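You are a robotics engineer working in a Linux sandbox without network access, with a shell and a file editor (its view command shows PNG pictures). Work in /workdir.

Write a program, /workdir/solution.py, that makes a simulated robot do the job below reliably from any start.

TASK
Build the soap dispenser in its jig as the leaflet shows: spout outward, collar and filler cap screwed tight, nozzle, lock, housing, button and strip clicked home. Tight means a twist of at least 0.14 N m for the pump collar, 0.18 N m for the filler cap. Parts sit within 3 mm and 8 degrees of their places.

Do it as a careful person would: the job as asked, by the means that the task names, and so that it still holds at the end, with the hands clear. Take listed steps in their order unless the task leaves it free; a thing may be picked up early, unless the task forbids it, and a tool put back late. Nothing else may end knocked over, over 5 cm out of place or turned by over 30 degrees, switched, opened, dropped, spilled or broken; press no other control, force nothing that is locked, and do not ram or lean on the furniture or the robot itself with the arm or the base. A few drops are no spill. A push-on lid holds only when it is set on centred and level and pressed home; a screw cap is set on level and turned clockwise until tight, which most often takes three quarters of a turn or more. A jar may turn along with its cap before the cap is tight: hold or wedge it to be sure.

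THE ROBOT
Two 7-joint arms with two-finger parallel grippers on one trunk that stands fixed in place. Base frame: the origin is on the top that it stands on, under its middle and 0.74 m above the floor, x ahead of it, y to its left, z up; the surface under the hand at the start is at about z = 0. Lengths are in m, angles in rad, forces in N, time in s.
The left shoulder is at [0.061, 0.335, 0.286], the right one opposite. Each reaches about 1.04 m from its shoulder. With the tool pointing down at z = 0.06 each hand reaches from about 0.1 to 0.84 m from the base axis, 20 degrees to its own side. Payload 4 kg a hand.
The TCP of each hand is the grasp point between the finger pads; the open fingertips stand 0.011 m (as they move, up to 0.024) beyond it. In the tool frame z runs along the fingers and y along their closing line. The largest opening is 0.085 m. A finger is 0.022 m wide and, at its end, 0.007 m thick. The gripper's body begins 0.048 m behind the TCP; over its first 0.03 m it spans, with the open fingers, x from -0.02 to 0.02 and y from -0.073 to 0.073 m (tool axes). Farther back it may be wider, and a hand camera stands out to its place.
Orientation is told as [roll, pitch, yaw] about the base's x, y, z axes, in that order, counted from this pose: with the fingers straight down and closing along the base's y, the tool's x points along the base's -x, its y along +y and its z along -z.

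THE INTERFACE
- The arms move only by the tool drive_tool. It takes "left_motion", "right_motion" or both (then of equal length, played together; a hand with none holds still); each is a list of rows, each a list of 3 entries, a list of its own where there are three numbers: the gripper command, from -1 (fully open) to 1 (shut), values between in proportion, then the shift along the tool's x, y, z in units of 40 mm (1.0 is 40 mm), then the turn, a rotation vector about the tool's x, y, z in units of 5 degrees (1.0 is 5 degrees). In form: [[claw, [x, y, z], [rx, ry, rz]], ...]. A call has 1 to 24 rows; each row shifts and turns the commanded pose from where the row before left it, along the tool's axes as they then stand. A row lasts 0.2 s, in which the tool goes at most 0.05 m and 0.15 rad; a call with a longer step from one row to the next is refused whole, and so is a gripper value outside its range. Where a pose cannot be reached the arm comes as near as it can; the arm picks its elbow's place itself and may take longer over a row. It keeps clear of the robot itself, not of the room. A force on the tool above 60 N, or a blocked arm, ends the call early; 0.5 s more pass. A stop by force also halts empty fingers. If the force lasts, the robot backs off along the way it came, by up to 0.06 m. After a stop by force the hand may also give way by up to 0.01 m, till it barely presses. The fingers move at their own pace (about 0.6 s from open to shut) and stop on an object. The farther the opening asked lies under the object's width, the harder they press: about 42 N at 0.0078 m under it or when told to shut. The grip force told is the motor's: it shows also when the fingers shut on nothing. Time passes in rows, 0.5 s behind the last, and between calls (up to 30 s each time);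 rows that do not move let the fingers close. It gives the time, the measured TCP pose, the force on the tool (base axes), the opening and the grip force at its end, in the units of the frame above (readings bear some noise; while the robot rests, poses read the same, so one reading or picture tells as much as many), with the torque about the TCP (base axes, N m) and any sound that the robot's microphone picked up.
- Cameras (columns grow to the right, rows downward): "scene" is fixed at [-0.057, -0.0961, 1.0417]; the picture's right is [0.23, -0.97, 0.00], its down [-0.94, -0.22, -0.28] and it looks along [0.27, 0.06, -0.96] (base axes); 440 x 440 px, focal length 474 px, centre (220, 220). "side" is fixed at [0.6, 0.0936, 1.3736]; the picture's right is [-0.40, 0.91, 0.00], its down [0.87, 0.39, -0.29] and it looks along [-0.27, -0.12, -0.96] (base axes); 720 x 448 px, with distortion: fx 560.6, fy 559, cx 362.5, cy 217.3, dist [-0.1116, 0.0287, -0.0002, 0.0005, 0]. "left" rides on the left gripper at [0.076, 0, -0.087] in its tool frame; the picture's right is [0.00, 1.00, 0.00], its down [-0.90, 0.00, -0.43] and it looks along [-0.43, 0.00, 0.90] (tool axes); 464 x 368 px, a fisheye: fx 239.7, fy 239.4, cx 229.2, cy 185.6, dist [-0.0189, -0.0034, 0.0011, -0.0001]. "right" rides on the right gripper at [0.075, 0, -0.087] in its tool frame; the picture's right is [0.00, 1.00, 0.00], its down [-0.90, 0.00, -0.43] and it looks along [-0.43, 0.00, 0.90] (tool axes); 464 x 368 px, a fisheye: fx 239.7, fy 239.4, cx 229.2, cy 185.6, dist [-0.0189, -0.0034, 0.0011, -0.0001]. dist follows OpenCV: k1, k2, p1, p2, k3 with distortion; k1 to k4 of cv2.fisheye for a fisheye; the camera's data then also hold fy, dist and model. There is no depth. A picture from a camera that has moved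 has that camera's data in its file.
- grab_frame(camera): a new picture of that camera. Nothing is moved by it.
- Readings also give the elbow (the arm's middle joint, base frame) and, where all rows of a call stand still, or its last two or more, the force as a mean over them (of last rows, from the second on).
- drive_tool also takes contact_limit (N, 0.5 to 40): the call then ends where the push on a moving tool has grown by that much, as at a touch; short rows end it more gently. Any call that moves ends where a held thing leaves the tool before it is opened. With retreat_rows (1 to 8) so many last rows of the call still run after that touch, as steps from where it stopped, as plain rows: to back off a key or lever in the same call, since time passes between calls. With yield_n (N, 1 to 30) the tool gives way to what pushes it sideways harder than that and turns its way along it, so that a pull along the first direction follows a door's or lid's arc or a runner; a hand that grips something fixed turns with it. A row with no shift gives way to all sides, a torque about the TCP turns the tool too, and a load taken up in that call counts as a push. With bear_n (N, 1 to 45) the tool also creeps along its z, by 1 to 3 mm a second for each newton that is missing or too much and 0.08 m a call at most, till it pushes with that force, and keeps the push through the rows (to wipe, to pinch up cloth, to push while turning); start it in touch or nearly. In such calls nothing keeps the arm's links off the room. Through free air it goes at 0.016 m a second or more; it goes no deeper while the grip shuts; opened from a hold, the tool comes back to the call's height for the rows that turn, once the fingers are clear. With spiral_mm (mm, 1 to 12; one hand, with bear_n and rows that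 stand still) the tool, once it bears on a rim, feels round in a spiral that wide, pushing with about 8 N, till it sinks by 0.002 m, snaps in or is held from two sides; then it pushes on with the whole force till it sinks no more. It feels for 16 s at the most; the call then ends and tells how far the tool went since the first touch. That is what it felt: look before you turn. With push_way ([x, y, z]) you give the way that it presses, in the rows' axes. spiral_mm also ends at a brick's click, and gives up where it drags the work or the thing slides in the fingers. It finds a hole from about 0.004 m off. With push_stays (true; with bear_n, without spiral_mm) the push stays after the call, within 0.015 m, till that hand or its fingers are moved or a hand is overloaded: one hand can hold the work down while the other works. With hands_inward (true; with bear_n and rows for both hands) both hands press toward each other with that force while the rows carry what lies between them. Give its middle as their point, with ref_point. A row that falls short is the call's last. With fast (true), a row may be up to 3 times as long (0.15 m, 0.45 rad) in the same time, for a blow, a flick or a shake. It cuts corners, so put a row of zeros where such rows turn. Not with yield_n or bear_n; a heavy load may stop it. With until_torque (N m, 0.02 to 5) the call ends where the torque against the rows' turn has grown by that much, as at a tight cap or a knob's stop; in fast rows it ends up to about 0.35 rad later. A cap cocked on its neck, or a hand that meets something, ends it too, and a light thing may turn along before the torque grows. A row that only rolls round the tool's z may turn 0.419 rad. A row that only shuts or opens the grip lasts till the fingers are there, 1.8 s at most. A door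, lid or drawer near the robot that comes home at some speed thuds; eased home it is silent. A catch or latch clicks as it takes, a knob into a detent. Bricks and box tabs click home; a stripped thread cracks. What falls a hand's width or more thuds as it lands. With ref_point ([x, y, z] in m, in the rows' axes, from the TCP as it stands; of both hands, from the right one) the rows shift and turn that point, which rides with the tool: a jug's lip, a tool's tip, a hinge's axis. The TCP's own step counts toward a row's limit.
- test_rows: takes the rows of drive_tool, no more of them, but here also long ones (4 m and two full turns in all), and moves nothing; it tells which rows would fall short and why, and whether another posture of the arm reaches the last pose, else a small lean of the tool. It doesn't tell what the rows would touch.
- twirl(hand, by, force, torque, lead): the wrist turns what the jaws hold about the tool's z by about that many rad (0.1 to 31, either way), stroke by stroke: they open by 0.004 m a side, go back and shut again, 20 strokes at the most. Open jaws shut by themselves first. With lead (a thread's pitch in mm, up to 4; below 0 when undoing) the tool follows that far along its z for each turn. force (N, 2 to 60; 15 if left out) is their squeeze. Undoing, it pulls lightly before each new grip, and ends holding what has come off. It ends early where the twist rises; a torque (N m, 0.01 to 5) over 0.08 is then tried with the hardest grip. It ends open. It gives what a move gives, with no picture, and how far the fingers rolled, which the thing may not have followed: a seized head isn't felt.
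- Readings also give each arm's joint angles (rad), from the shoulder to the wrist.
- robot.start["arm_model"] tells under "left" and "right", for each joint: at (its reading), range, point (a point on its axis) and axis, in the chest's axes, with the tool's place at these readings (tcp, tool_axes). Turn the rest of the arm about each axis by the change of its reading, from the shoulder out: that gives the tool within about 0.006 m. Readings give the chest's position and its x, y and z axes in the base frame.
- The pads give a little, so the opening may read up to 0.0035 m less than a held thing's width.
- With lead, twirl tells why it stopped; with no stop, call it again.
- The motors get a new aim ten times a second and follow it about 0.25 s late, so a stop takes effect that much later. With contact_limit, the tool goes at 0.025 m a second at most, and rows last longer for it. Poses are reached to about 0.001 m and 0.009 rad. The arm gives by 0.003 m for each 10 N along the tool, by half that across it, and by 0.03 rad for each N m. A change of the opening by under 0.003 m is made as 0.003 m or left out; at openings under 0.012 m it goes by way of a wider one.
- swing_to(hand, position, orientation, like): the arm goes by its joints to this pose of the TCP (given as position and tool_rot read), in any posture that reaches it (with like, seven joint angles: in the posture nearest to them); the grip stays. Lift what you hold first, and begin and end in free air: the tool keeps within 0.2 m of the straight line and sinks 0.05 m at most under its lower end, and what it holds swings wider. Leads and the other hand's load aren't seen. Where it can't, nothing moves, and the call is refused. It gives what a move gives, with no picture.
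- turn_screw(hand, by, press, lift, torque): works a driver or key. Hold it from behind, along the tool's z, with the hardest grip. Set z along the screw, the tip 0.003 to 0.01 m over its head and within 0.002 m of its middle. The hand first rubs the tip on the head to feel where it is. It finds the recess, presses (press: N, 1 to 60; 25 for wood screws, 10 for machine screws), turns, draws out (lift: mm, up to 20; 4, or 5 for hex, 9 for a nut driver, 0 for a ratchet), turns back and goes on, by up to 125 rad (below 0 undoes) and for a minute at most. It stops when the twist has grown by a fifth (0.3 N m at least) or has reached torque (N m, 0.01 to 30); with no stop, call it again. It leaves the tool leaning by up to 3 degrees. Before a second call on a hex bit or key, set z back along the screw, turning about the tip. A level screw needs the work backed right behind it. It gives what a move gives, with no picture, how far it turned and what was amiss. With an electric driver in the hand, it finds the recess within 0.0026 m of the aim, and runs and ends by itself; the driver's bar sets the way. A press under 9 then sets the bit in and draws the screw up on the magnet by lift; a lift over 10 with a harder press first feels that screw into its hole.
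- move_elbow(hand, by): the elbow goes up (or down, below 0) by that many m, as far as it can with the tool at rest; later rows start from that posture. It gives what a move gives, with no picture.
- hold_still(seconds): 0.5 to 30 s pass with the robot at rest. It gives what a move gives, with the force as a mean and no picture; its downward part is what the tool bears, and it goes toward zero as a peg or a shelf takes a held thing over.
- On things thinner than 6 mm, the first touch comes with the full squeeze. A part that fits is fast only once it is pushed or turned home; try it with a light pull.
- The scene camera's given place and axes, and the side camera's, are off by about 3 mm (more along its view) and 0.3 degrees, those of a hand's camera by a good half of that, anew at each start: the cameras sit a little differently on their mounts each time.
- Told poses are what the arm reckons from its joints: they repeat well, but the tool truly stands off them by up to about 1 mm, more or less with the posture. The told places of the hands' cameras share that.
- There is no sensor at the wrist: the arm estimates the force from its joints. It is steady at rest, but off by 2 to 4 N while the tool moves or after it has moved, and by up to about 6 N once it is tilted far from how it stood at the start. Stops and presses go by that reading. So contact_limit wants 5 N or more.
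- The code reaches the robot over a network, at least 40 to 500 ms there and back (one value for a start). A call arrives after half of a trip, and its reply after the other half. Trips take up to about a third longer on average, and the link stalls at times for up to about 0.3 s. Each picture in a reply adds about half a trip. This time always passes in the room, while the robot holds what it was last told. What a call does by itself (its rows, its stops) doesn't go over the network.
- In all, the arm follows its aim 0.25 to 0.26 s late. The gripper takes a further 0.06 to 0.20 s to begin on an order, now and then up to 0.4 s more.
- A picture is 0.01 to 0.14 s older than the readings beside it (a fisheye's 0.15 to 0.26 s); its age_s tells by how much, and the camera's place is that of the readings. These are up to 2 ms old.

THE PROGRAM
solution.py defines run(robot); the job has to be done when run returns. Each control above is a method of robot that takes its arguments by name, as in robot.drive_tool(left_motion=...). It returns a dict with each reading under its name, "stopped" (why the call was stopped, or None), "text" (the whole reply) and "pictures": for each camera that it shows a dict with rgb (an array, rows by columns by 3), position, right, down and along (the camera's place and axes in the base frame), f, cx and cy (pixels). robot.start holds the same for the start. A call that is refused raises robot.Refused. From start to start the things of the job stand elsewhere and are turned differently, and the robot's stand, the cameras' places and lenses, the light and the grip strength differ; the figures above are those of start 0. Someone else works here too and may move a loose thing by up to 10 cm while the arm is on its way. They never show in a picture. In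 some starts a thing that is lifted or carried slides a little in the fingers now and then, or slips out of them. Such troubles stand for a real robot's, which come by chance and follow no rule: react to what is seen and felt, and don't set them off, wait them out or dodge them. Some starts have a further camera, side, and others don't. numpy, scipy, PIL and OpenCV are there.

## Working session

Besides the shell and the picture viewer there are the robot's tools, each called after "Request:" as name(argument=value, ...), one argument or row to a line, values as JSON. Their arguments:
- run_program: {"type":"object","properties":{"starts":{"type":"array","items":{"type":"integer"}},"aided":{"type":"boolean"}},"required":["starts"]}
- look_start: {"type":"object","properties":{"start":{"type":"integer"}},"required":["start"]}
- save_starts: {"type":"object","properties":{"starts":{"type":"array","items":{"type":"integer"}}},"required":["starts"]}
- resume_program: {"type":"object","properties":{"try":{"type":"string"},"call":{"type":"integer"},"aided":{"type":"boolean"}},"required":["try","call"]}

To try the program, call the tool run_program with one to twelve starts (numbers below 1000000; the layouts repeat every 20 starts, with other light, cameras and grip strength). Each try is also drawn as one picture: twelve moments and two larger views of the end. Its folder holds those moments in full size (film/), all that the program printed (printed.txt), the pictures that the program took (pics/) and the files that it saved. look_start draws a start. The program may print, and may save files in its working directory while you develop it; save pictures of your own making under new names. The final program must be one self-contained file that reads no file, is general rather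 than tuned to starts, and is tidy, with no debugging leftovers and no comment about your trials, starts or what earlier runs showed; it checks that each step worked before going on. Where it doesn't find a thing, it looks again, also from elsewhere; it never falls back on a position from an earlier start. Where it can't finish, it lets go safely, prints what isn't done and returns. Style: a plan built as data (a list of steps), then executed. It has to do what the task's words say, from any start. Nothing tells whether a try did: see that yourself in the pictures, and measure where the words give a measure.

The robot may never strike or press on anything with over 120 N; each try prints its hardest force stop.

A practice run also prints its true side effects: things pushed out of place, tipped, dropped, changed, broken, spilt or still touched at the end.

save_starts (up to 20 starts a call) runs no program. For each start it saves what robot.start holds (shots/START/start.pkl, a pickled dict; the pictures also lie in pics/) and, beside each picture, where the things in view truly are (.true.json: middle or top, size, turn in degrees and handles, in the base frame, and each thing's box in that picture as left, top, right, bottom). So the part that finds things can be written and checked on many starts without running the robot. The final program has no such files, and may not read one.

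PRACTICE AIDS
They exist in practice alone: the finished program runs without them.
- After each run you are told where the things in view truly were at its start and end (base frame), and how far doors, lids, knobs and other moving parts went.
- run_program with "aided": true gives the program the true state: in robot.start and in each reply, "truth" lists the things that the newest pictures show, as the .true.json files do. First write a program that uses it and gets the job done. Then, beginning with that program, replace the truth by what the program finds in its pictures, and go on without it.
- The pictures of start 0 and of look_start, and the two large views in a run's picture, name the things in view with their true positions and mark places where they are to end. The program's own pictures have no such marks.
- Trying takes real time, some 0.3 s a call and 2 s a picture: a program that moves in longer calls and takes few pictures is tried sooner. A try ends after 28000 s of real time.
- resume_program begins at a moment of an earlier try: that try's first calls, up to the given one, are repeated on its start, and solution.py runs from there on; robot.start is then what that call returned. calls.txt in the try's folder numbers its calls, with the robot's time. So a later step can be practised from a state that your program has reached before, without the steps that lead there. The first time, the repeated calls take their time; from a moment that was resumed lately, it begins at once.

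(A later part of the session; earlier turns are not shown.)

```bash
cd /workdir; cat src/j_grip.py src/k_scout.py
```

```text
# ---------------------------------------------------------------- choosing grips

LEANS = np.array([0, 20, -20, 35, -35, 45, -45, 55, -55]) * DEG
PAD_PLACES = [(0.0, 0.005), (0.0067, 0.0043), (-0.0067, 0.0043)]
FINGER_GAP, TABLE_GAP = 0.0008, 0.001
APPROACH, LANDING_HEIGHT = 0.07, 0.016
EASY, NO_PROGRESS = 5.0, 8.0
UPRIGHT, WILL_STAND = 4 * DEG, 15 * DEG
SPOTS = lattice((0.17, 0.57), (-0.3, 0.32), (0, 0), 0.02)[::2]


@dataclass
class Grip:
    """How a hand takes a part. If the part is only to be moved, landing is the tool's pose for setting it down."""
    hand: str
    tool: Pose
    load: Load
    opening: float
    landing: Pose = None


def lowest(tool, width):
    """The heights of the fingers and of the rest of the hand."""
    return [tool(points)[:, 2].min() for points in hand_shape(round(width, 3))]


def standing(pose):
    return Pose(pose.p * [1, 1, 0], rot_z(pose.yaw))


def righting(load, tilt):
    """The tool's lean that stands a load up, or lays one that is upside down on its side; None if there is none."""
    up = load.pose.R[:, 2]
    lean = np.arctan2(up[0], -up[2])
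    if tilt > 125 * DEG:
        lean -= np.copysign(np.pi / 2, lean)
    return lean if abs(up[1]) < 0.25 and abs(lean) < 70 * DEG else None


def setting_down(load, lean):
    """The tool's pose, at a lean, when its load rests on the origin; None if the hand would touch first."""
    rest, shape = Pose(R=pointing_down(0, lean)) @ load.pose, load.part.shape
    hold = Pose(-np.r_[rest(shape.middle)[:2], rest(shape.points)[:, 2].min()], pointing_down(0, lean))
    fingers, body = lowest(hold, load.width)
    return hold if fingers > 0.5 * TABLE_GAP and body > BODY_GAP else None


def closing_along(line):
    """Tool axes that close along a line, or level if it is nearly so, with the fingers as far down as they go."""
    y = unit(line * [1, 1, abs(line[2]) > 0.25])
    z = unit(y * y[2] - UP)
    return np.stack([np.cross(y, z), y, z], 1)


def pinches(part, pose):
    """The ways to pinch a part as it rests, as cost, tool pose, load and pose for setting down."""
    itself = Room(part.shape.blocks(pose))
    for rank, (middle, axis, width) in enumerate(part.pinches):
        for turn in part.turns if axis != 2 or part.ways else part.turns[:1]:
            line = (pose @ turn).R[:, axis]
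            slope = abs(line[2])
            if slope > (0.7 if part.ways or axis == 2 else 0.14):
                continue
            for side, lean, (x, inset) in product((1, -1), LEANS, PAD_PLACES):
                axes = closing_along(side * line) @ rot_y(lean)
                tool = Pose((pose @ turn)(middle) - axes @ [x, 0, tip_depth(width) - inset], axes)
                fingers, body = lowest(tool, width)
                short = max(0.0, TABLE_GAP - fingers)
                if short > 0.0015 or body < BODY_GAP or min(itself.hand_gaps(tool, width + 0.008)) < 0.0015:
                    continue
                tool, cost = tool.raised(short), abs(lean) + 300 * short + 40 * abs(x) + 2 * slope + 0.7 * rank
                load = Load(part, tool.inv() @ pose, width)
                stand = righting(load, pose.tilt)
                if stand is not None and pose.tilt > UPRIGHT:
                    yield cost + 5 * max(0, abs(stand) - 1), tool, load, setting_down(load, np.clip(stand, -1.02, 1.02))
                yield cost + NO_PROGRESS, tool, load, setting_down(load, lean)


class Planner:
    """Finds grips that keep clear of the other things, and that differ from those tried in vain."""

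    def __init__(self, mover):
        self.mover, self.bench = mover, mover.bench
        self.tried = []

    def choose(self, part, seat, hands):
        """A grip that takes a part to its seat; failing that, one that stands it up or makes room, or None."""
        def helps(rest):
            if rest.tilt < WILL_STAND:
                return self.direct(part, standing(rest), seat, SIDES)
            return any(self.takes(part, rest, SIDES, EASY))

        grip = self.direct(part, self.bench.loose[part], seat, hands) or self.shifting(part, hands, helps)
        for neighbour in self.neighbours(part):
            grip = grip or self.shifting(neighbour, hands)
        return grip

    def neighbours(self, part):
        points = self.bench.loose[part](part.shape.points)
        gaps = {other: Room(other.shape.blocks(pose)).gap(points)
                for other, pose in self.bench.loose.items() if other is not part}
        return sorted((other for other in gaps if gaps[other] < 0.06), key=gaps.get)

    def access(self, hand, room, tool, width):
        """The cost, the opening and the joint angles with which a hand comes down round a part; None if it cannot."""
        if not room.posture(hand, [tool]):
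            return None
        closed, found = room.hand_gaps(tool, width), []
        for spread in (0.016, 0.008):
            opening = min(width + spread, FULL_OPENING)
            fingers, body = np.minimum(closed, room.hand_gaps(tool, opening))
            if fingers > FINGER_GAP and body > BODY_GAP:
                found.append((np.interp(fingers, (0, 0.003, 0.008), (12, 2.5, 0)) + np.interp(body, (0, 0.02), (2, 0))
                              + 150 * (0.016 - spread), opening))
        high = found and tool.moved(APPROACH * room.way_out(tool, width))
        posture = high and room.posture(hand, [high, tool])
        if not posture or room.hand_gaps(high, width)[1] < TRAVEL_GAP + 0.004:
            return None
        cost, opening = min(found)
        cost += 3 * sum(side == hand and length(tool.p - pose.p) < 0.03 and tool.angle_to(pose) < 0.3
                        for side, pose in self.tried)
        cost += 4 * max(0, WRIST_BEND - posture[1][5])
        return cost + 0.3 * self.mover.parked(hand) + 4 * max(0, -SIDES[hand] * tool.p[1]), opening, posture[1]

    def direct(self, part, pose, seat, hands):
        """The grip from straight above by which an upright part goes to its seat, or None."""
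        if pose.tilt > UPRIGHT:
            return None
        found = []
        for hand, side in product(hands, (1,) if part.spins else (1, -1)):
            room = self.mover.room(hand, but=part)
            hold = Pose(UP * (part.tip + tip_depth(part.width)), pointing_down(side * np.pi / 2))
            posture = room.posture(hand, [(seat @ hold).raised(APPROACH), seat @ hold])
            for turn in part.turns if posture else ():
                access = self.access(hand, room, pose @ turn @ hold, part.width)
                if access and access[0] < NO_PROGRESS:
                    cost, opening, joints = access
                    cost += (0.3 * abs(joints - posture[1]).max() + 0.3 * abs(posture[1][6])
                             + 0.5 * abs(wrap((pose @ turn).yaw - seat.yaw)))
                    found.append((cost, Grip(hand, pose @ turn @ hold, Load(part, hold.inv(), part.width), opening)))
        return min(found, key=first)[1] if found else None

    def takes(self, part, pose, hands, most=np.inf):
        """The pinches that a hand can get at, as cost, grip, pose for setting down and joint angles."""
        rooms = {hand: self.mover.room(hand, but=part) for hand in hands}
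        for cost, tool, load, hold in pinches(part, pose):
            for hand in hands if hold and cost < most else ():
                access = self.access(hand, rooms[hand], tool, load.width)
                if access and cost + access[0] < most:
                    yield cost + access[0], Grip(hand, tool, load, access[1]), hold, access[2]

    def shifting(self, part, hands, helps=None):
        """A grip that takes a part to a roomy spot, and sets it down upright if it can."""
        kinds, found = {}, [(np.inf, None)]
        for take in sorted(self.takes(part, self.bench.loose[part], hands), key=first):
            grip, hold = take[1:3]
            kinds.setdefault((grip.hand, *np.round(4 * grip.tool.R).flat, round(4 * hold.R[2, 0])), take)
        for cost, grip, hold, joints in list(kinds.values())[:24]:
            if cost + 1.5 < min(found, key=first)[0]:
                traveller = Traveller(grip.hand, grip.tool, joints, grip.load.width, grip.load)
                more, grip.landing = self.landing(traveller, hold, helps)
                found.append((cost + more, grip))
        return min(found, key=first)[1]

    def landing(self, traveller, hold, helps=None):
        """The cost and the tool's pose for setting a load down on a roomy spot, in a way that helps if that is asked."""
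        hand, load, here = traveller.hand, traveller.load, traveller.pose.p
        room, spots, found = self.mover.room(hand, but=load.part), [], []
        free = 0.028 + length((hold(load.points))[:, :2]).max()
        for spot in sorted(SPOTS + [0, self.bench.board.p[1], 0], key=lambda spot: length(spot - here)):
            if (room.gap(spot[None]) > free and all(length(spot - other) > 0.05 for other in spots)
                    and all(length(spot[:2] - SHOULDER[:2] * [1, side]) > 0.29 for side in (1, -1))):
                spots.append(spot)
        for spot, yaw in product(spots[:14], np.arange(0, 360, 30) * DEG):
            goal = Pose(spot, rot_z(yaw)) @ hold
            access = self.access(hand, room, goal, load.width)
            if access:
                found.append((access[0] + abs(access[2] - traveller.joints).max() + 3 * length(spot - here), goal))
        for cost, goal in sorted(found, key=first)[:20]:
            if ((helps is None or helps(goal @ load.pose))
                    and traveller.route(room, goal.raised(LANDING_HEIGHT), swung=True)):
                return cost, goal
        return np.inf, None


# ---------------------------------------------------------------- looking

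SURVEY = [("right", 0.45, -0.3), ("right", 0.19, -0.3), ("right", 0.19, -0.06), ("right", 0.45, -0.06),
          ("left", 0.45, 0.38), ("left", 0.19, 0.38), ("left", 0.19, 0.16), ("left", 0.45, 0.16)]
SURVEY_SHIFTS = [(0, 0, 0), (-0.05, 0.05, 0.03), (0.04, -0.05, 0.02)]
SURVEY_HEIGHT, JIG_HEIGHT, CLOSE_HEIGHT = 0.3, 0.16, 0.11
AWKWARD = [(0.04, 25 * DEG), (0.08, 30 * DEG), (-0.03, -15 * DEG), (0.06, 45 * DEG), (-0.06, -30 * DEG)]
STRAIGHT_ABOVE = [(0.07, 0.0), (0.03, 0.0), (-0.02, 0.0)] + AWKWARD
ASLANT = [(0.0, 0.0), (0.04, 0.0), (-0.04, 0.0)] + AWKWARD
SURE = 0.9


class Scout:
    """Takes the cameras to things and keeps the bench up to date."""

    def __init__(self, mover):
        self.mover, self.bench = mover, mover.bench
        self.surveys = 0
        self.refuted = {}
        self.record = []

    def nearer_arm(self, point):
        return self.mover.take("left" if point[1] > 0 else "right")

    def survey(self):
        """Views of the whole workplace with the arms that took them, each time from other places."""
        shift, found = SURVEY_SHIFTS[self.surveys % len(SURVEY_SHIFTS)], []
        self.surveys += 1
        for hand, x, y in SURVEY:
            arm = self.mover.take(hand)
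            pose = Pose((x, y, SURVEY_HEIGHT), pointing_down(np.pi)).moved(shift)
            if self.mover.admits(arm, pose) and self.mover.reach(arm, pose):
                found.append((arm, arm.look()))
        return found

    def rolled(self, arm, height, yaws):
        """Views of the jig from over its middle, with the wrist rolled to each yaw that it can have."""
        views = []
        for yaw in yaws:
            pose = Pose(self.bench.board.p + UP * height, pointing_down(SIDES[arm.hand] * yaw * DEG))
            if self.mover.admits(arm, pose):
                if not views:
                    self.mover.travel(arm, pose)
                arm.swing(pose, inverse(arm.hand, pose))
                views.append(arm.look())
        return views

    def view_jig(self):
        """Views of the jig from its two ends; they are always taken from the same places, so as to be compared."""
        arm = self.nearer_arm(self.bench.board.p)
        arm.jaws(FULL_OPENING)
        return self.rolled(arm, JIG_HEIGHT, (90, 270))

    def get_bearings(self):
        """Finds the jig and the leaflet, calibrates both cameras on the jig, and finds the parts."""
        bench, seen = self.bench, self.survey()
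        views = [view for _, view in seen]
        bench.board = bench.plate = find_jig(views)
        bench.leaflet = find_leaflet(views, bench.board)
        for hand in reversed(SIDES):
            arm = self.mover.take(hand)
            around = self.rolled(arm, CLOSE_HEIGHT, (-10, 75, 160, 245))
            if len(around) < 3:
                raise Trouble("the hands cannot look at the jig from all sides")
            arm.mount, bench.board, bench.plate = calibrate(around, bench.board)
        for arm, view in seen:
            view.set_mount(arm.mount)
        bench.leaflet = find_leaflet(views, bench.board)
        take_stock(bench, [Spotter(view, bench) for view in views])
        self.record = self.view_jig()

    def look_from(self, arm, poses):
        """A view from the first of the poses that the hand gets to, or None."""
        for pose in islice((pose for pose in poses if self.mover.admits(arm, pose)), 8):
            if self.mover.reach(arm, pose):
                return arm.look()
        return None

    def overhead(self, arm, point, yaw, least, vantages=STRAIGHT_ABOVE):
        """A close view of a point by this hand, from the first vantage and at the given yaw, as far as there is room."""
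        turns = sorted(np.arange(-150, 181, 30) * DEG, key=abs)
        poses = [Pose(point * [1, 1, 0], rot_z(yaw + turn)) @ Pose((aside, 0, least + rise), pointing_down(0, lean))
                 for (aside, lean), turn, rise in product(vantages, turns, (0, 0.015, 0.03, 0.045, 0.06, 0.08))]
        for hand in [arm.hand] if arm.load else [arm.hand, other_hand(arm.hand)]:
            view = self.look_from(self.mover.take(hand), poses)
            if view:
                return view
        raise Trouble("no camera can get close to it")

    def jig_spotters(self):
        return [Spotter(view, self.bench, before) for view, before in zip(self.view_jig(), self.record)]

    def sweeps(self, part, surveys):
        """Sets of views in which to look for a part: round its last place, on the jig, and then everywhere."""
        bench, place = self.bench, self.bench.astray.pop(part, None)
        if place is not None:
            yield [Spotter(self.overhead(self.nearer_arm(place), place, np.pi, JIG_HEIGHT), bench)]
        if part in bench.upset:
            yield self.jig_spotters()
        for _ in range(surveys):
            spotters = [Spotter(view, bench) for _, view in self.survey()]
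            bench.loose = {other: pose for other, pose in bench.loose.items()
                           if other in bench.upset or np.isnan(verdict(spotters, other, pose))}
            yield spotters

    def search(self, part, surveys):
        """Looks for a part whose place is not known; whether it was found."""
        for spotters in self.sweeps(part, surveys):
            take_stock(self.bench, spotters)
            log('search', part.name, len(spotters), 'missing', [p.name for p in self.bench.missing()])
            if part in self.bench.loose:
                return True
            if any(self.examine(self.nearer_arm(place), part, place) for place in leftovers(self.bench, spotters, part)[:2]):
                return True
        return False

    def find(self, part):
        """Makes sure of a part's place, and looks for others that have gone astray, as they may be in the way."""
        bench = self.bench
        for other in list(bench.astray):
            if other is not part and other in bench.missing():
                self.search(other, surveys=1)
        if part not in bench.loose and not self.search(part, surveys=len(SURVEY_SHIFTS)):
            raise Trouble("it is nowhere to be seen")

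    def inspect(self, arm, part, yaw):
        """Takes a loose part's exact pose; false if it is not where it was thought to be."""
        bench = self.bench
        middle = bench.loose[part](part.shape.middle)
        if part not in bench.upset:
            view = self.overhead(arm, middle, yaw, CLOSE_HEIGHT)
            take_stock(bench, [Spotter(view, bench)])
            if part not in bench.loose or length(bench.loose[part](part.shape.middle) - middle) > 0.02:
                return False
            fits = close_fits(view, bench, part)
            merit, pose = self.likeliest(part, fits)
            log('inspect', part.name, np.array([f[0] for f in fits]), error(part, pose))
            if merit > SURE:
                bench.loose[part] = pose
                return True
        bench.lose(part)
        return self.examine(arm, part, middle)

    def likeliest(self, part, fits):
        """The best fit, leaving out those with the ends the way round that the fingers have found wrong."""
        refuted = self.refuted.get(part, np.zeros(3))
        return next((fit for fit in fits if fit[1].R[:, 2] @ refuted < 0.8), fits[0])

    def examine(self, arm, part, place):
        """Looks at a place from three sides for a part that may lie any way up; whether it is there."""
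        bench = self.bench
        near_jig = Room(BOARD.blocks(bench.board)).gap(place[None] * [1, 1, 0]) < 0.03
        spotters = self.jig_spotters() if near_jig else []
        for yaw in np.array([60, 180, 300]) * DEG * SIDES[arm.hand]:
            view = self.overhead(arm, place, yaw, 0.08 + part.shape.size.max() / 2, ASLANT)
            spotters.append(Spotter(view, bench))
        for spotter in spotters:
            spotter.strike_parts(bench.loose.items())
        fits = locate(spotters, bench, part, place)
        merit, pose = self.likeliest(part, fits)
        log('examine', part.name, len(spotters), place, np.array([f[0] for f in fits[:4]]), error(part, pose))
        if not merit > SURE + 0.1 - 0.1 * bench.doubts(part, place):
            bench.mistaken.append((part, place))
            return False
        bench.loose[part] = pose
        bench.astray.pop(part, None)
        bench.upset.add(part)
        return True

    def beside_jig(self, arm, over):
        """A view of a seat and of the load, which hangs over the mat beside the jig, turned as it is over the seat."""
        board, reach = self.bench.board, 0.075 + length(arm.load.part.shape.high[:2])
        near = np.sign(arm.aim.p[0] - board.p[0])
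        poses = [Pose([board.p[0] + side * reach, over.p[1], rise], over.R).moved(-back * over.R[:, 0])
                 for side, rise, back in product((near, -near), np.arange(0.05, 0.2, 0.015), (0.04, 0.0))]
        return self.look_from(arm, poses) or self.overhead(arm, over.p, over.yaw, 0.085)

    def seat(self, view, step, others):
        """A part's pose in its seat, by the edges of the assembly and then by those of the part that takes it."""
        bench = self.bench
        others = [(BOARD, bench.board)] + others
        plate, fit = settle([view], bench.plate, bench.assembly(), play(2, 2, yaw=0.9), play(2, 2, 1, yaw=1.1), others)
        log('   plate', (plate.p - bench.plate.p) / MM, plate.yaw / DEG, 'sup', fit.support, fit.count)
        if fit.support < 0.2:
            raise Trouble("the assembly does not look as it should")
        bench.plate = Pose(plate.p * [1, 1, 0], plate.R)
        if step.host:
            home = bench.seated[step.host]
            others += [(shape, plate @ pose) for shape, pose in bench.assembly() if shape is not step.host.shape]
            host, fit = settle([view], plate @ home, [(step.host.shape, Pose())], play(), play(0.5, 0.5, yaw=0.3), others)
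            log('   host', fit.values * 1000, 'sup', fit.support, fit.count)
            plate = host @ home.inv()
        return Pose(plate(step.seat.p) * [1, 1, 0] + UP * step.seat.p[2], plate.R)

    def in_place(self, views, step):
        """Whether the jig has changed, since it was last recorded, where a part shows in its seat, if it does."""
        part, home = step.part, self.bench.plate @ step.seat
        changed = []
        for view, before in zip(views, self.record):
            tracing = Tracing(view, home, [(part.shape, Pose())], self.bench.fixtures(), spacing=1.5)
            near = cv2.dilate(view.changes(before), np.ones((3, 3), np.uint8))
            changed += list(view.lookup(near, view.project(home(tracing.points))) > 0)
        log('   in place', part.name, sum(changed) / (len(changed) + 1e-9), len(changed), error(part, home))
        return len(changed) < 20 or np.mean(changed) > 0.25

    def confirm(self, step):
        """Records the jig with a part in its seat, unless the part is missed there and found somewhere else."""
        bench, part, views = self.bench, step.part, self.view_jig()
        del bench.seated[part]
        if not self.in_place(views, step):
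            bench.drop(part, bench.plate(step.seat.p))
            if self.search(part, surveys=1) and not bench.lies_in(step):
                raise Trouble("it is not in its seat")
        bench.loose.pop(part, None)
        bench.astray.pop(part, None)
        bench.seated[part], self.record = step.seat, views


def in_hand(view, load, spans, spreads):
    """A load as the view shows it, moved along and about its own axes, and how well it fits."""
    pose, fit = settle([view], view.tool @ load.pose, [(load.part.shape, Pose())], spans, spreads)
    return Load(load.part, view.tool.inv() @ pose, load.width), fit.support


def spun(view, bench, load):
    """A load, turned as its outline against the mat shows it if it is one that can spin in the fingers."""
    if not load.part.spins:
        return load
    spotter = Spotter(view, bench)
    poses = [load.pose.changed(play(yaw=turn)) for turn in sorted(range(-36, 37, 2), key=abs)]
    rough = max(poses, key=lambda pose: spotter.filling(load.part, view.tool @ pose))
    return in_hand(view, Load(load.part, rough, load.width), play(), play(0.2, 0.2, 0.2, yaw=3))[0]
```

```bash
cd /workdir; cat src/l_work.py src/m_plan.py src/f_parts.py src/g_bench.py
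```

```text
# ---------------------------------------------------------------- fitting the parts

CLICK_FORCE = 30.0
TWIST = 0.33
NUDGES = np.array([(0, 0, 0), (0, 1, 0), (0, -1, 0), (1, 0, 0), (-1, 0, 0),
                   (1, 1.5, 0), (-1, -1.5, 0), (1, -1.5, 0), (-1, 1.5, 0), (0, 2.8, 0), (0, -2.8, 0)]) * MM
ATTEMPTS = 8


class Step:
    """One part and how it is fastened; lengths in mm.

    at: its underside's place on the plate; meets: the height above that at which it can first touch;
    free: the height down to which it goes without force; host: the part that takes it;
    feel: the push, in N, that shows that it is held up; spread: how far the jaws open to let it go;
    lead: its thread's pitch.
    """

    def __init__(self, part, how, at, meets, free, host=None, feel=11.0, spread=12, lead=0.0):
        self.part, self.how, self.host, self.feel, self.lead = part, how, host, feel, lead
        self.seat = Pose(np.array(at) * MM)
        self.meets, self.free, self.spread = meets * MM, free * MM, spread * MM


class Worker:
    """Carries out the steps."""

    def __init__(self, robot):
        self.rig, self.bench = Rig(robot), Bench()
        self.mover = Mover(self.rig, self.bench)
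        self.scout, self.planner = Scout(self.mover), Planner(self.mover)
        self.regrips = []

    def persist(self, what, action, *arguments):
        """Tries an action till it works; each new attempt begins with free hands."""
        for attempt in range(ATTEMPTS):
            try:
                if attempt:
                    self.free_hands()
                action(*arguments)
                return True
            except Trouble as trouble:
                print(f"{what}: {trouble}")
                log('TROUBLE', what, trouble)
        return False

    def free_hands(self):
        """Lifts the hands clear, and sets down what they hold."""
        for arm in self.rig.arms.values():
            arm.rest()
            arm.aim = arm.pose
            if arm.load and not arm.holds:
                self.bench.drop(arm.load.part, (arm.pose @ arm.load.pose)(arm.load.part.shape.middle))
                self.let_go(arm, arm.load.width + 0.012, 0.0)
            self.mover.rise(arm, 0.13 - arm.aim.p[2])
            if arm.load:
                self.set_aside(arm)

    def set_aside(self, arm):
        for lean in (righting(arm.load, 0.0) or 0.0, *LEANS):
            hold = setting_down(arm.load, lean)
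            goal = hold and self.planner.landing(Traveller.of(arm), hold)[1]
            if goal:
                return self.put(arm, goal)
        raise Trouble("there is no room to set the part down")

    def withdraw(self):
        self.free_hands()
        for hand in SIDES:
            self.mover.park(hand)

    def fit(self, step):
        """Brings a part into its seat and fastens it, and then looks whether it is there."""
        if step.part not in self.bench.seated:
            arm = self.fetch(step)
            if arm:
                home = self.insert(arm, step, self.line_up(arm, step))
                getattr(self, step.how)(arm, step, home)
            self.bench.seated[step.part] = step.seat
        self.scout.confirm(step)
        self.planner.tried.clear()

    def fetch(self, step):
        """The arm that holds a part ready for its seat, after standing it up or freeing it if need be.

        None if the part has fallen into its seat and needs no fastening.
        """
        bench, scout, planner = self.bench, self.scout, self.planner
        for _ in range(8):
            scout.find(step.part)
            if step.how == "leave" and bench.lies_in(step):
                del bench.loose[step.part]
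                return None
            seat = bench.plate @ step.seat
            rough = planner.choose(step.part, seat, SIDES)
            if rough is None:
                bench.lose(step.part)
                raise Trouble("the fingers cannot get at it")
            arm = self.mover.take(rough.hand)
            if not scout.inspect(arm, rough.load.part, rough.tool.yaw) or step.part not in bench.loose:
                continue
            grip = planner.choose(step.part, seat, [arm.hand])
            if grip is None or grip.load.part is not rough.load.part or bench.lies_in(step) and step.how == "leave":
                planner.tried.append((arm.hand, rough.tool))
                continue
            self.pick(self.mover.take(arm.hand), grip)
            if grip.landing is None:
                return arm
            self.put(arm, grip.landing)
        raise Trouble("it could not be made ready")

    def pick(self, arm, grip):
        bench, part, width = self.bench, grip.load.part, grip.load.width
        log('pick', part.name, arm.hand, 'moving' if grip.landing else '', grip.tool.p, grip.tool.yaw / DEG, 180 - grip.tool.tilt / DEG, grip.opening, width)
        self.planner.tried.append((arm.hand, grip.tool))
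        arm.jaws(grip.opening)
        clear = max(0.04, HEADROOM + 0.004 - lowest(grip.tool, width)[0])
        self.mover.travel(arm, self.mover.over(arm, grip.tool, clear))
        arm.go(grip.tool, step=0.005, contact_limit=10)
        arm.jaws(max(0.0, width - (min(part.squeeze, 0.0034) if grip.landing else part.squeeze)))
        log('   width', arm.width, width, arm.reading('gripper_force'), (arm.pose.p - grip.tool.p) / MM)
        load, support = Load(part, grip.load.pose.moved(arm.pose.inv()(grip.tool.p) * [1, 0, 1]), width), 1.0
        if arm.grips(width) and grip.landing is None:
            view = arm.look()
            load, support = in_hand(view, spun(view, bench, load), play(y=1.5), play(0.3, 0.5, 0.7))
            log('   held', (load.pose.p - grip.load.pose.p) / MM, 'sup', support, error(part, arm.pose @ load.pose))
        if not arm.grips(width) or support < 0.2:
            if arm.holds and not arm.grips(width) and part.mirrors:
                self.scout.refuted[part] = bench.loose[part].R[:, 2]
            self.let_go(arm, grip.opening, clear)
            raise Trouble("the fingers did not close on it as expected")
        del bench.loose[part]
        self.scout.refuted.pop(part, None)
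        arm.load, arm.clicked = load, False
        self.mover.rise(arm, 0.02)

    def put(self, arm, goal):
        """Lowers a load till the mat bears it, and lets go."""
        part, pose = arm.load.part, goal @ arm.load.pose
        self.planner.tried.append((arm.hand, goal))
        self.mover.travel(arm, goal.raised(LANDING_HEIGHT))
        self.lower(arm, goal, -0.008, 3.5)
        self.ease(arm)
        self.bench.loose[part] = standing(pose) if pose.tilt < WILL_STAND else pose
        self.let_go(arm, arm.width + 0.014, goal.p[2] + APPROACH - arm.aim.p[2])

    @staticmethod
    def ease(arm):
        """Takes the push off."""
        arm.go(Pose(arm.pose.p - UP * MM, arm.pose.R).at_least(arm.aim.p[2]), step=0.004)

    def let_go(self, arm, opening, rise):
        arm.load = None
        arm.jaws(opening)
        self.mover.rise(arm, rise)

    def line_up(self, arm, step):
        """Brings the part just over its seat, and gives the tool's pose at which it is home."""
        def seat_in(view):
            return self.scout.seat(view, step, [(step.part.shape, view.tool @ arm.load.pose)])

        view = self.scout.beside_jig(arm, self.bench.plate @ step.seat @ arm.load.pose.inv())
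        seen, support = in_hand(view, spun(view, self.bench, arm.load), play(y=4), play(0.8, 0.5, 0.4))
        log('   beside', support, (seen.pose.p - arm.load.pose.p) / MM, error(step.part, arm.pose @ arm.load.pose))
        if support > 0.27 and length((seen.pose.p - arm.load.pose.p)[::2]) < 0.0015:
            arm.load.pose = arm.load.pose.towards(seen.pose, 0.6)
        elif self.regrips.count(step) < 2:
            self.regrips.append(step)
            raise Trouble("it seems to have shifted in the fingers")
        seat = seat_in(view)
        self.mover.travel(arm, (seat @ arm.load.pose.inv()).raised(step.meets + 0.006))
        view = arm.look()
        arm.load = spun(view, self.bench, arm.load)
        again = seat_in(view)
        log('   again', (again.p - seat.p) / MM, 'pose', (arm.pose.p - arm.aim.p) / MM, error(step.part, arm.pose @ arm.load.pose))
        return seat.towards(again, 0.6) @ arm.load.pose.inv()

    @staticmethod
    def lower(arm, home, depth, most, stride=0.002, steady=False):
        """Lowers the aim step by step to a depth, till the push grows too much or a catch clicks; gives the height.

        A push bends the arm aside; if steady, the aim makes up for that.
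        """
        idle, height = arm.force[2], arm.aim.p[2] - home.p[2]
        trace = []
        while height > depth + 1e-4 and arm.force[2] - idle < most and not arm.clicked:
            height = max(depth, height - stride)
            shift = np.clip((arm.aim.p - arm.pose.p) * [1, 1, 0], -0.004, 0.004)
            tilt = np.clip(turn_vector(arm.aim.R @ arm.pose.R.T) * [1, 1, 0], -0.04, 0.04)
            arm.go(Pose(home.p + steady * shift + UP * height, rot_about(steady * tilt) @ home.R), step=0.001)
            trace.append('%.0f:%.1f[%.1f,%.1f](%.0f,%.0f,%.0f)' % (height / MM, *((arm.pose.p - home.p)[[2, 0, 1]] / MM), *arm.force))
            if steady and arm.pose.p[2] < home.p[2] - 0.002:
                break
        log('     ', ' '.join(trace), 'CLICK' * arm.clicked)
        return arm.pose.p[2] - home.p[2]

    def insert(self, arm, step, home):
        """Lowers the part into its seat; where it stands on a rim, it is tried a little to the side."""
        for nudge in NUDGES:
            aim = home.moved(nudge)
            arm.go(aim.raised(arm.aim.p[2] - aim.p[2]), step=0.001)
            height = self.lower(arm, aim, step.free - 0.003, step.feel, 0.002 + 0.001 * (step.feel > 8))
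            if arm.clicked or height < min(step.free + 0.0025, step.meets - 0.0015):
                return aim
            arm.go(aim.raised(height + 0.003), step=0.004)
        raise Trouble("it does not go into its seat")

    def leave(self, arm, step, home):
        self.ease(arm)
        self.let_go(arm, step.part.width + step.spread, 0.04)

    def press(self, arm, home):
        """Pushes straight down from where the hand is till a catch clicks."""
        self.lower(arm, Pose([*arm.pose.p[:2], home.p[2]], home.R), -0.022, CLICK_FORCE, steady=True)

    def click(self, arm, step, home):
        """Pushes the part home in the grip or, if it slides in the grip, with the fingertips."""
        self.press(arm, home)
        self.bench.drop(step.part, home.p)
        self.leave(arm, step, home)
        if not arm.clicked:
            opening = max(0.0, step.part.width - 0.028)
            top = Pose([*home.p[:2], step.seat.p[2] + step.part.shape.high[2] + tip_depth(opening)], home.R)
            arm.go(top.raised(step.meets + 0.01), step=0.01)
            arm.jaws(opening)
            self.press(arm, top)
            arm.go(top.raised(0.03), step=0.005)
        if not arm.clicked:
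            raise Trouble("it does not click home")

    def twirl(self, arm, **how):
        reply = self.rig.call("twirl", hand=arm.hand, force=20, **how)
        arm.aim = arm.pose
        log('   twirl', reply.get('fingers rolled'), reply['stopped'], arm.pose.p, arm.width, arm.joints)
        return abs(reply["fingers rolled"]), "twist" in (reply["stopped"] or "")

    def screw(self, arm, step, home):
        """Turns the part till it is tight; one that jams early is cocked, and is undone again."""
        load, arm.load, thread = arm.load, None, 2 * np.pi * step.free / MM / step.lead
        self.bench.drop(step.part, home.p)
        turned, tight = 0.0, False
        while not tight and turned < 2.5 * thread:
            more, tight = self.twirl(arm, by=24, torque=TWIST, lead=step.lead)
            turned += max(more, 1.0)
        if tight and turned < 0.6 * thread:
            self.twirl(arm, by=-turned - np.pi, lead=-step.lead)
            tight = False
        self.let_go(arm, load.width + step.spread, 0.04)
        if not tight:
            raise Trouble("it does not screw down tight")


# ---------------------------------------------------------------- the job

PLAN = [
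    Step(SEAL, "leave", (0, 9.6, 14), meets=8, free=7, spread=2.6),
    Step(LOCK, "click", (0, -113.4, 14), meets=12.6, free=7),
    Step(NOZZLE, "click", (0, 112.8, 14), meets=9, free=5),
    Step(BODY, "leave", (0, 70.3, 14), meets=12.2, free=0),
    Step(VALVE, "leave", (0, 70.3, 19), meets=35, free=25, host=BODY),
    Step(SPRING, "leave", (0, 70.3, 22), meets=32, free=22, host=BODY),
    Step(PISTON, "leave", (0, 70.3, 43), meets=11, free=0, host=BODY),
    Step(COLLAR, "screw", (0, 70.3, 43), meets=28, free=6, host=PISTON, lead=2.0),
    Step(HOUSING, "click", (0, 70.3, 14), meets=25, free=2),
    Step(BUTTON, "click", (0, 70.3, 72.5), meets=11, free=1, host=PISTON),
    Step(TANK, "leave", (0, -32.4, 24), meets=13.4, free=0, feel=5),
    Step(STRIP, "click", (0, -9.8, 64), meets=4.3, free=1, host=TANK),
    Step(SIEVE, "leave", (0, -73.9, 66.3), meets=13, free=0, host=TANK),
    Step(CAP, "screw", (0, -73.9, 72.5), meets=15, free=5.5, host=TANK, lead=2.5),
]


def run(robot):
    worker = Worker(robot)
    todo = list(PLAN)
    if worker.persist("arms", worker.mover.draw_in) and worker.persist("jig", worker.scout.get_bearings):
        while todo and worker.persist(todo[0].part.name, worker.fit, todo[0]):
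            todo.pop(0)
    worker.persist("hands", worker.withdraw)
    print("Not done: " + ", ".join(step.part.name for step in todo) if todo else "The dispenser is built.")


# ---------------------------------------------------------------- the workplace and the kit, in mm

ROBOT = Shape(post(53, 0, 85), brick(96, 32, 75, 130, (-24, 0, 0)), brick(111, 30, 100, 1200, (-89, 0, 0)),
              *[post(50, 0, 340, at=(60, 330 * side, 0)) for side in SIDES.values()])
BOARD = Shape(brick(56, 150, 0, 10), Solid([(34.7, 10), (39.7, 10), (39.7, 16), (34.7, 16)], box=(0, 92)),
              *[post(3.9, 10, 11.5, at=(46 * i, 140.4 * j, 0)) for i, j in CORNERS])
PLATE = Shape(brick(33, 125, 10, 14),
              Solid([(25.5, 14), (29.7, 14), (29.7, 37.4), (27.9, 37.4), (25.5, 33)], (0, -32.35, 0), (0, 37.6)),
              brick(25.5, 3, 14, 24, (0, -77, 0)),
              Solid([(17.4, 14), (26, 14), (26, 19.8), (23.2, 26.2), (19.25, 26.2), (17.4, 21.8)], (0, 70.3, 0), (0, 0)),
              Solid([(8.1, 14), (11.4, 14), (11.4, 26.6), (8.9, 26.6), (8.1, 24.5)], (0, -113.4, 0)),
              Solid([(0, 14), (3.8, 14), (3.8, 21.5), (3.1, 23), (0, 23)], (0, 112.8, 0)),
              Solid([(0, 14), (5.6, 14), (5.6, 21), (5.0, 22), (0, 22)], (0, 9.6, 0)))
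LEAFLET_FACE = brick(160, 210, -4, 0, (89.5, 0, 132.6), rot_y(-56 * DEG))
LEAFLET = Shape(LEAFLET_FACE, brick(92, 210, 0, 3, (101, 0, 0)), brick(45, 210, 0, 130, (148, 0, 0)))
SURROUNDINGS = [upright_block((0.375, 1), (-2, 2), (0, 2)), upright_block((-1, 1), (0.61, 1), (0, 2)),
                upright_block((0.15, 1), (-1, -0.42), (0, 0.28))]
MAT = upright_block((-2, 2), (-2, 2), (-1, 0))
OWN_SIDE = (-0.37, 0.6)


class Part:
    """A part, in a frame on its underside whose x is the line on which the fingers close on it.

    tone: its colour as View.tone tells it; ways: how many ways round it fits, 0 if it is round;
    width: what the pads span; tip: the fingertips' height on it; squeeze: how much less the jaws are told;
    lying: how else it may be laid out, as (tilt, spin); pinches: how it is taken to be moved, the best way first,
    as (middle, axis, width); reversible: it fits either way up; spins: the pads do not set its turn, which matters;
    mirrors: it is shiny.
    """

    def __init__(self, name, solids, tone, ways, width, tip, squeeze=10, lying=(), pinches=(),
                 reversible=False, spins=False, mirrors=False):
        self.name, self.shape, self.tone = name, Shape(*solids), np.array(tone)
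        self.ways, self.width, self.tip, self.squeeze = ways, width * MM, tip * MM, squeeze * MM
        self.turns = [Pose(R=rot_z(a)) for a in np.linspace(0, 2 * np.pi, ways or 24, endpoint=False)]
        self.pinches = [(np.array(middle) * MM, axis, span * MM)
                        for middle, axis, span in pinches or [((0, 0, tip + 4), 0, width)]]
        self.reversible, self.spins, self.mirrors = reversible, spins, mirrors
        self.rests = [self.resting(tilt * DEG, spin * DEG) for tilt, spin in [(0, 0), *lying]]

    def outline(self, pose):
        """The points that span what shows of the part; on its side, a shiny one mirrors the mat at its flanks."""
        return self.shape.points * ([0.8, 0.8, 1] if self.mirrors and abs(pose.R[2, 2]) < 0.7 else 1)

    def resting(self, tilt, spin):
        pose = Pose(R=rot_x(tilt) @ rot_z(spin))
        return pose.moved(-np.r_[pose(self.shape.middle)[:2], pose(self.shape.points)[:, 2].min()])


SEAL = Part("tank seal", [post(11.8, 0, 10, 6.2)], (0.61, -0.55, 0.05), 0, 22.9, 6, squeeze=1,
            pinches=[((0, 0, 8), 0, 22.9), ((0, 0, 5), 2, 10)], reversible=True)
LOCK = Part("lock barrel", [Solid([(0, 0), (7.9, 0), (7.9, 26), (9.9, 26), (9.9, 32), (2.7, 32), (2.7, 26), (0, 26)])],
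            (0.2, 0.1, 0.25), 0, 19.7, 23, lying=[(85.6, 0)],
            pinches=[((0, 0, 29), 0, 19.7), ((0, 0, 16), 2, 32), ((0, 0, 13), 0, 15.8)], mirrors=True)
NOZZLE = Part("soap nozzle", [Solid([(4, 0), (7.4, 0), (7.4, 25), (0, 25), (0, 10), (4, 10)]),
                              post(3.6, 0, 19, at=(0, 0, 19), turn=rot_x(-np.pi / 2))],
              (0.18, 0.13, -0.5), 1, 14.8, 12, lying=[(90, 101), (90, -101)],
              pinches=[((0, 5.8, 19), 1, 26.4), ((0, 0, 12.5), 2, 25), ((0, 0, 16), 0, 14.8)], spins=True)
BODY = Part("pump body", [brick(17.1, 17.1, 0, 27), post(12.4, 27, 39.5, 8.8)], (0.24, 0.09, 0.5), 4, 33.9, 16,
            pinches=[((0, 0, 18), 0, 33.9), ((0, 0, 35), 0, 24.8), ((0, 0, 8), 0, 33.9)])
VALVE = Part("check valve", [Solid([(0, 0), (8.4, 0), (8.4, 3), (4.1, 3), (4.1, 19.5), (0, 19.5)])],
             (1.1, 0.0, -0.2), 0, 8.1, 15, pinches=[((0, 0, 17), 0, 8.1), ((0, 0, 12), 0, 8.1), ((0, 0, 1.5), 0, 16.8)])
SPRING = Part("pump spring", [post(8, 0, 21, 6.2)], (0.2, 0.1, 0.0), 0, 15.9, 15, squeeze=2,
              pinches=[((0, 0, 15), 0, 15.9)], reversible=True)
PISTON = Part("blue piston", [Solid([(0, 0), (8.4, 0), (8.4, 9.5), (4, 9.5), (4, 38), (0, 38)])],
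              (-0.27, 0.53, -0.15), 0, 8.1, 26, pinches=[((0, 0, 20), 0, 8.1), ((0, 0, 32), 0, 8.1), ((0, 0, 6), 0, 16.8)])
COLLAR = Part("pump collar", [Solid([(13, 0), (16.9, 0), (16.9, 14), (4.5, 14), (4.5, 12), (13, 12)])],
              (0.23, 0.11, 0.7), 0, 33.4, 3, pinches=[((0, 0, 7), 0, 33.4), ((0, 0, 7), 2, 14)])
HOUSING = Part("pump housing", [Solid([(26, 0), (29, 0), (29, 48), (0, 48), (0, 45), (26, 45)], box=(0, 0)),
                                post(5.8, 44.9, 48.1)], (0.2, 0.16, -0.5), 4, 58, 33,
               pinches=[((0, 0, 26), 0, 58), ((0, 0, 37), 0, 58), ((0, 0, 14), 0, 58)])
BUTTON = Part("push button", [Solid([(4.3, 0), (22, 0), (22, 13.5), (20.6, 15), (0, 15), (0, 10), (4.3, 10)])],
              (0.21, 0.14, 0.3), 0, 43.5, 3, pinches=[((0, 0, 7), 0, 43.5), ((0, 0, 7.5), 2, 15)])
TANK = Part("soap tank", [brick(25.1, 62.7, 0, 39.5), post(13.5, 39.5, 55.5, 9.3, at=(0, -41.5, 0)),
                          post(2.6, 39.5, 44.5), post(2.6, 39.5, 44.5, at=(0, 45.3, 0))], (0.25, 0.11, 0.8), 1, 49.9, 24,
            pinches=[*[((0, y, 24), 0, 49.9) for y in (0, 25, -25)], ((0, -41.5, 51), 1, 27),
                     ((10, 22, 20), 2, 39.5), ((-10, 22, 20), 2, 39.5)])
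STRIP = Part("front strip", [brick(14, 36, 0, 11), brick(11.3, 33.3, 10.8, 11.1)], (0.2, 0.15, 0.05), 2, 28.1, 3,
             pinches=[((0, 0, 6), 0, 28.1), ((0, 0, 6), 1, 72), ((0, 22, 6), 0, 28.1), ((0, 0, 5.5), 2, 11)])
SIEVE = Part("filler sieve", [Solid([(0, 0), (8.7, 0), (8.7, 14), (12.5, 14), (12.5, 21), (7.7, 21), (7, 3), (0, 3)])],
             (-0.33, -0.25, 0.05), 0, 24.6, 16, pinches=[((0, 0, 17.5), 0, 24.6), ((0, 0, 7), 0, 17.4)])
CAP = Part("filler cap", [Solid([(14.5, 0), (18.1, 0), (18.1, 18), (0, 18), (0, 15), (14.5, 15)])],
           (0.49, 0.28, 0.67), 0, 35.7, 6, pinches=[((0, 0, 9), 0, 35.7), ((0, 0, 9), 2, 18)])
KIT = [SEAL, LOCK, NOZZLE, BODY, VALVE, SPRING, PISTON, COLLAR, HOUSING, BUTTON, TANK, STRIP, SIEVE, CAP]


# ---------------------------------------------------------------- what is known of the workplace

class Bench:
    """The jig, the leaflet and the parts: loose ones in the base frame, seated ones in the plate's.

    upset: the parts that may lie any way up; astray: where parts were last before they went missing;
    mistaken: the places where a close look did not bear a part out.
    """

    def __init__(self):
        self.board = self.plate = self.leaflet = None
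        self.loose, self.seated, self.astray = {}, {}, {}
        self.upset, self.mistaken = set(), []

    def lose(self, part):
        self.astray[part] = self.loose.pop(part)(part.shape.middle)

    def drop(self, part, place):
        self.astray[part] = place
        self.upset.add(part)

    def doubts(self, part, place):
        return sum(other is part and length((spot - place)[:2]) < 0.025 for other, spot in self.mistaken)

    def missing(self):
        return [part for part in KIT if part not in self.loose and part not in self.seated]

    def lies_in(self, step):
        """Whether a loose part rests in its seat."""
        pose, home = self.loose[step.part], self.plate @ step.seat
        turned = step.part.ways and abs(wrap(pose.yaw - home.yaw, 2 * np.pi / step.part.ways)) > 6 * DEG
        return length(pose.p - home.p) < 0.004 and pose.tilt < 8 * DEG and not turned

    def owns(self, point):
        """Whether a place lies on this workplace, and not on the neighbour's."""
        x, y, _ = self.board.inv()(point)
        return x < 0.375 and OWN_SIDE[0] < y < OWN_SIDE[1]

    def assembly(self):
        return [(PLATE, Pose())] + [(part.shape, pose) for part, pose in self.seated.items()]

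    def fixtures(self):
        found = [(ROBOT, Pose())]
        if self.board is not None:
            found += [(BOARD, self.board)] + [(shape, self.plate @ pose) for shape, pose in self.assembly()]
        return found + ([] if self.leaflet is None else [(LEAFLET, self.leaflet)])

    def things(self, but=None):
        return self.fixtures() + [(part.shape, pose) for part, pose in self.loose.items() if part is not but]

    def blocks(self, but=None):
        blocks = [block for shape, pose in self.things(but) for block in shape.blocks(pose)]
        if self.board is not None:
            blocks += [Block(self.board @ block.pose, block.half) for block in SURROUNDINGS]
        return blocks
```

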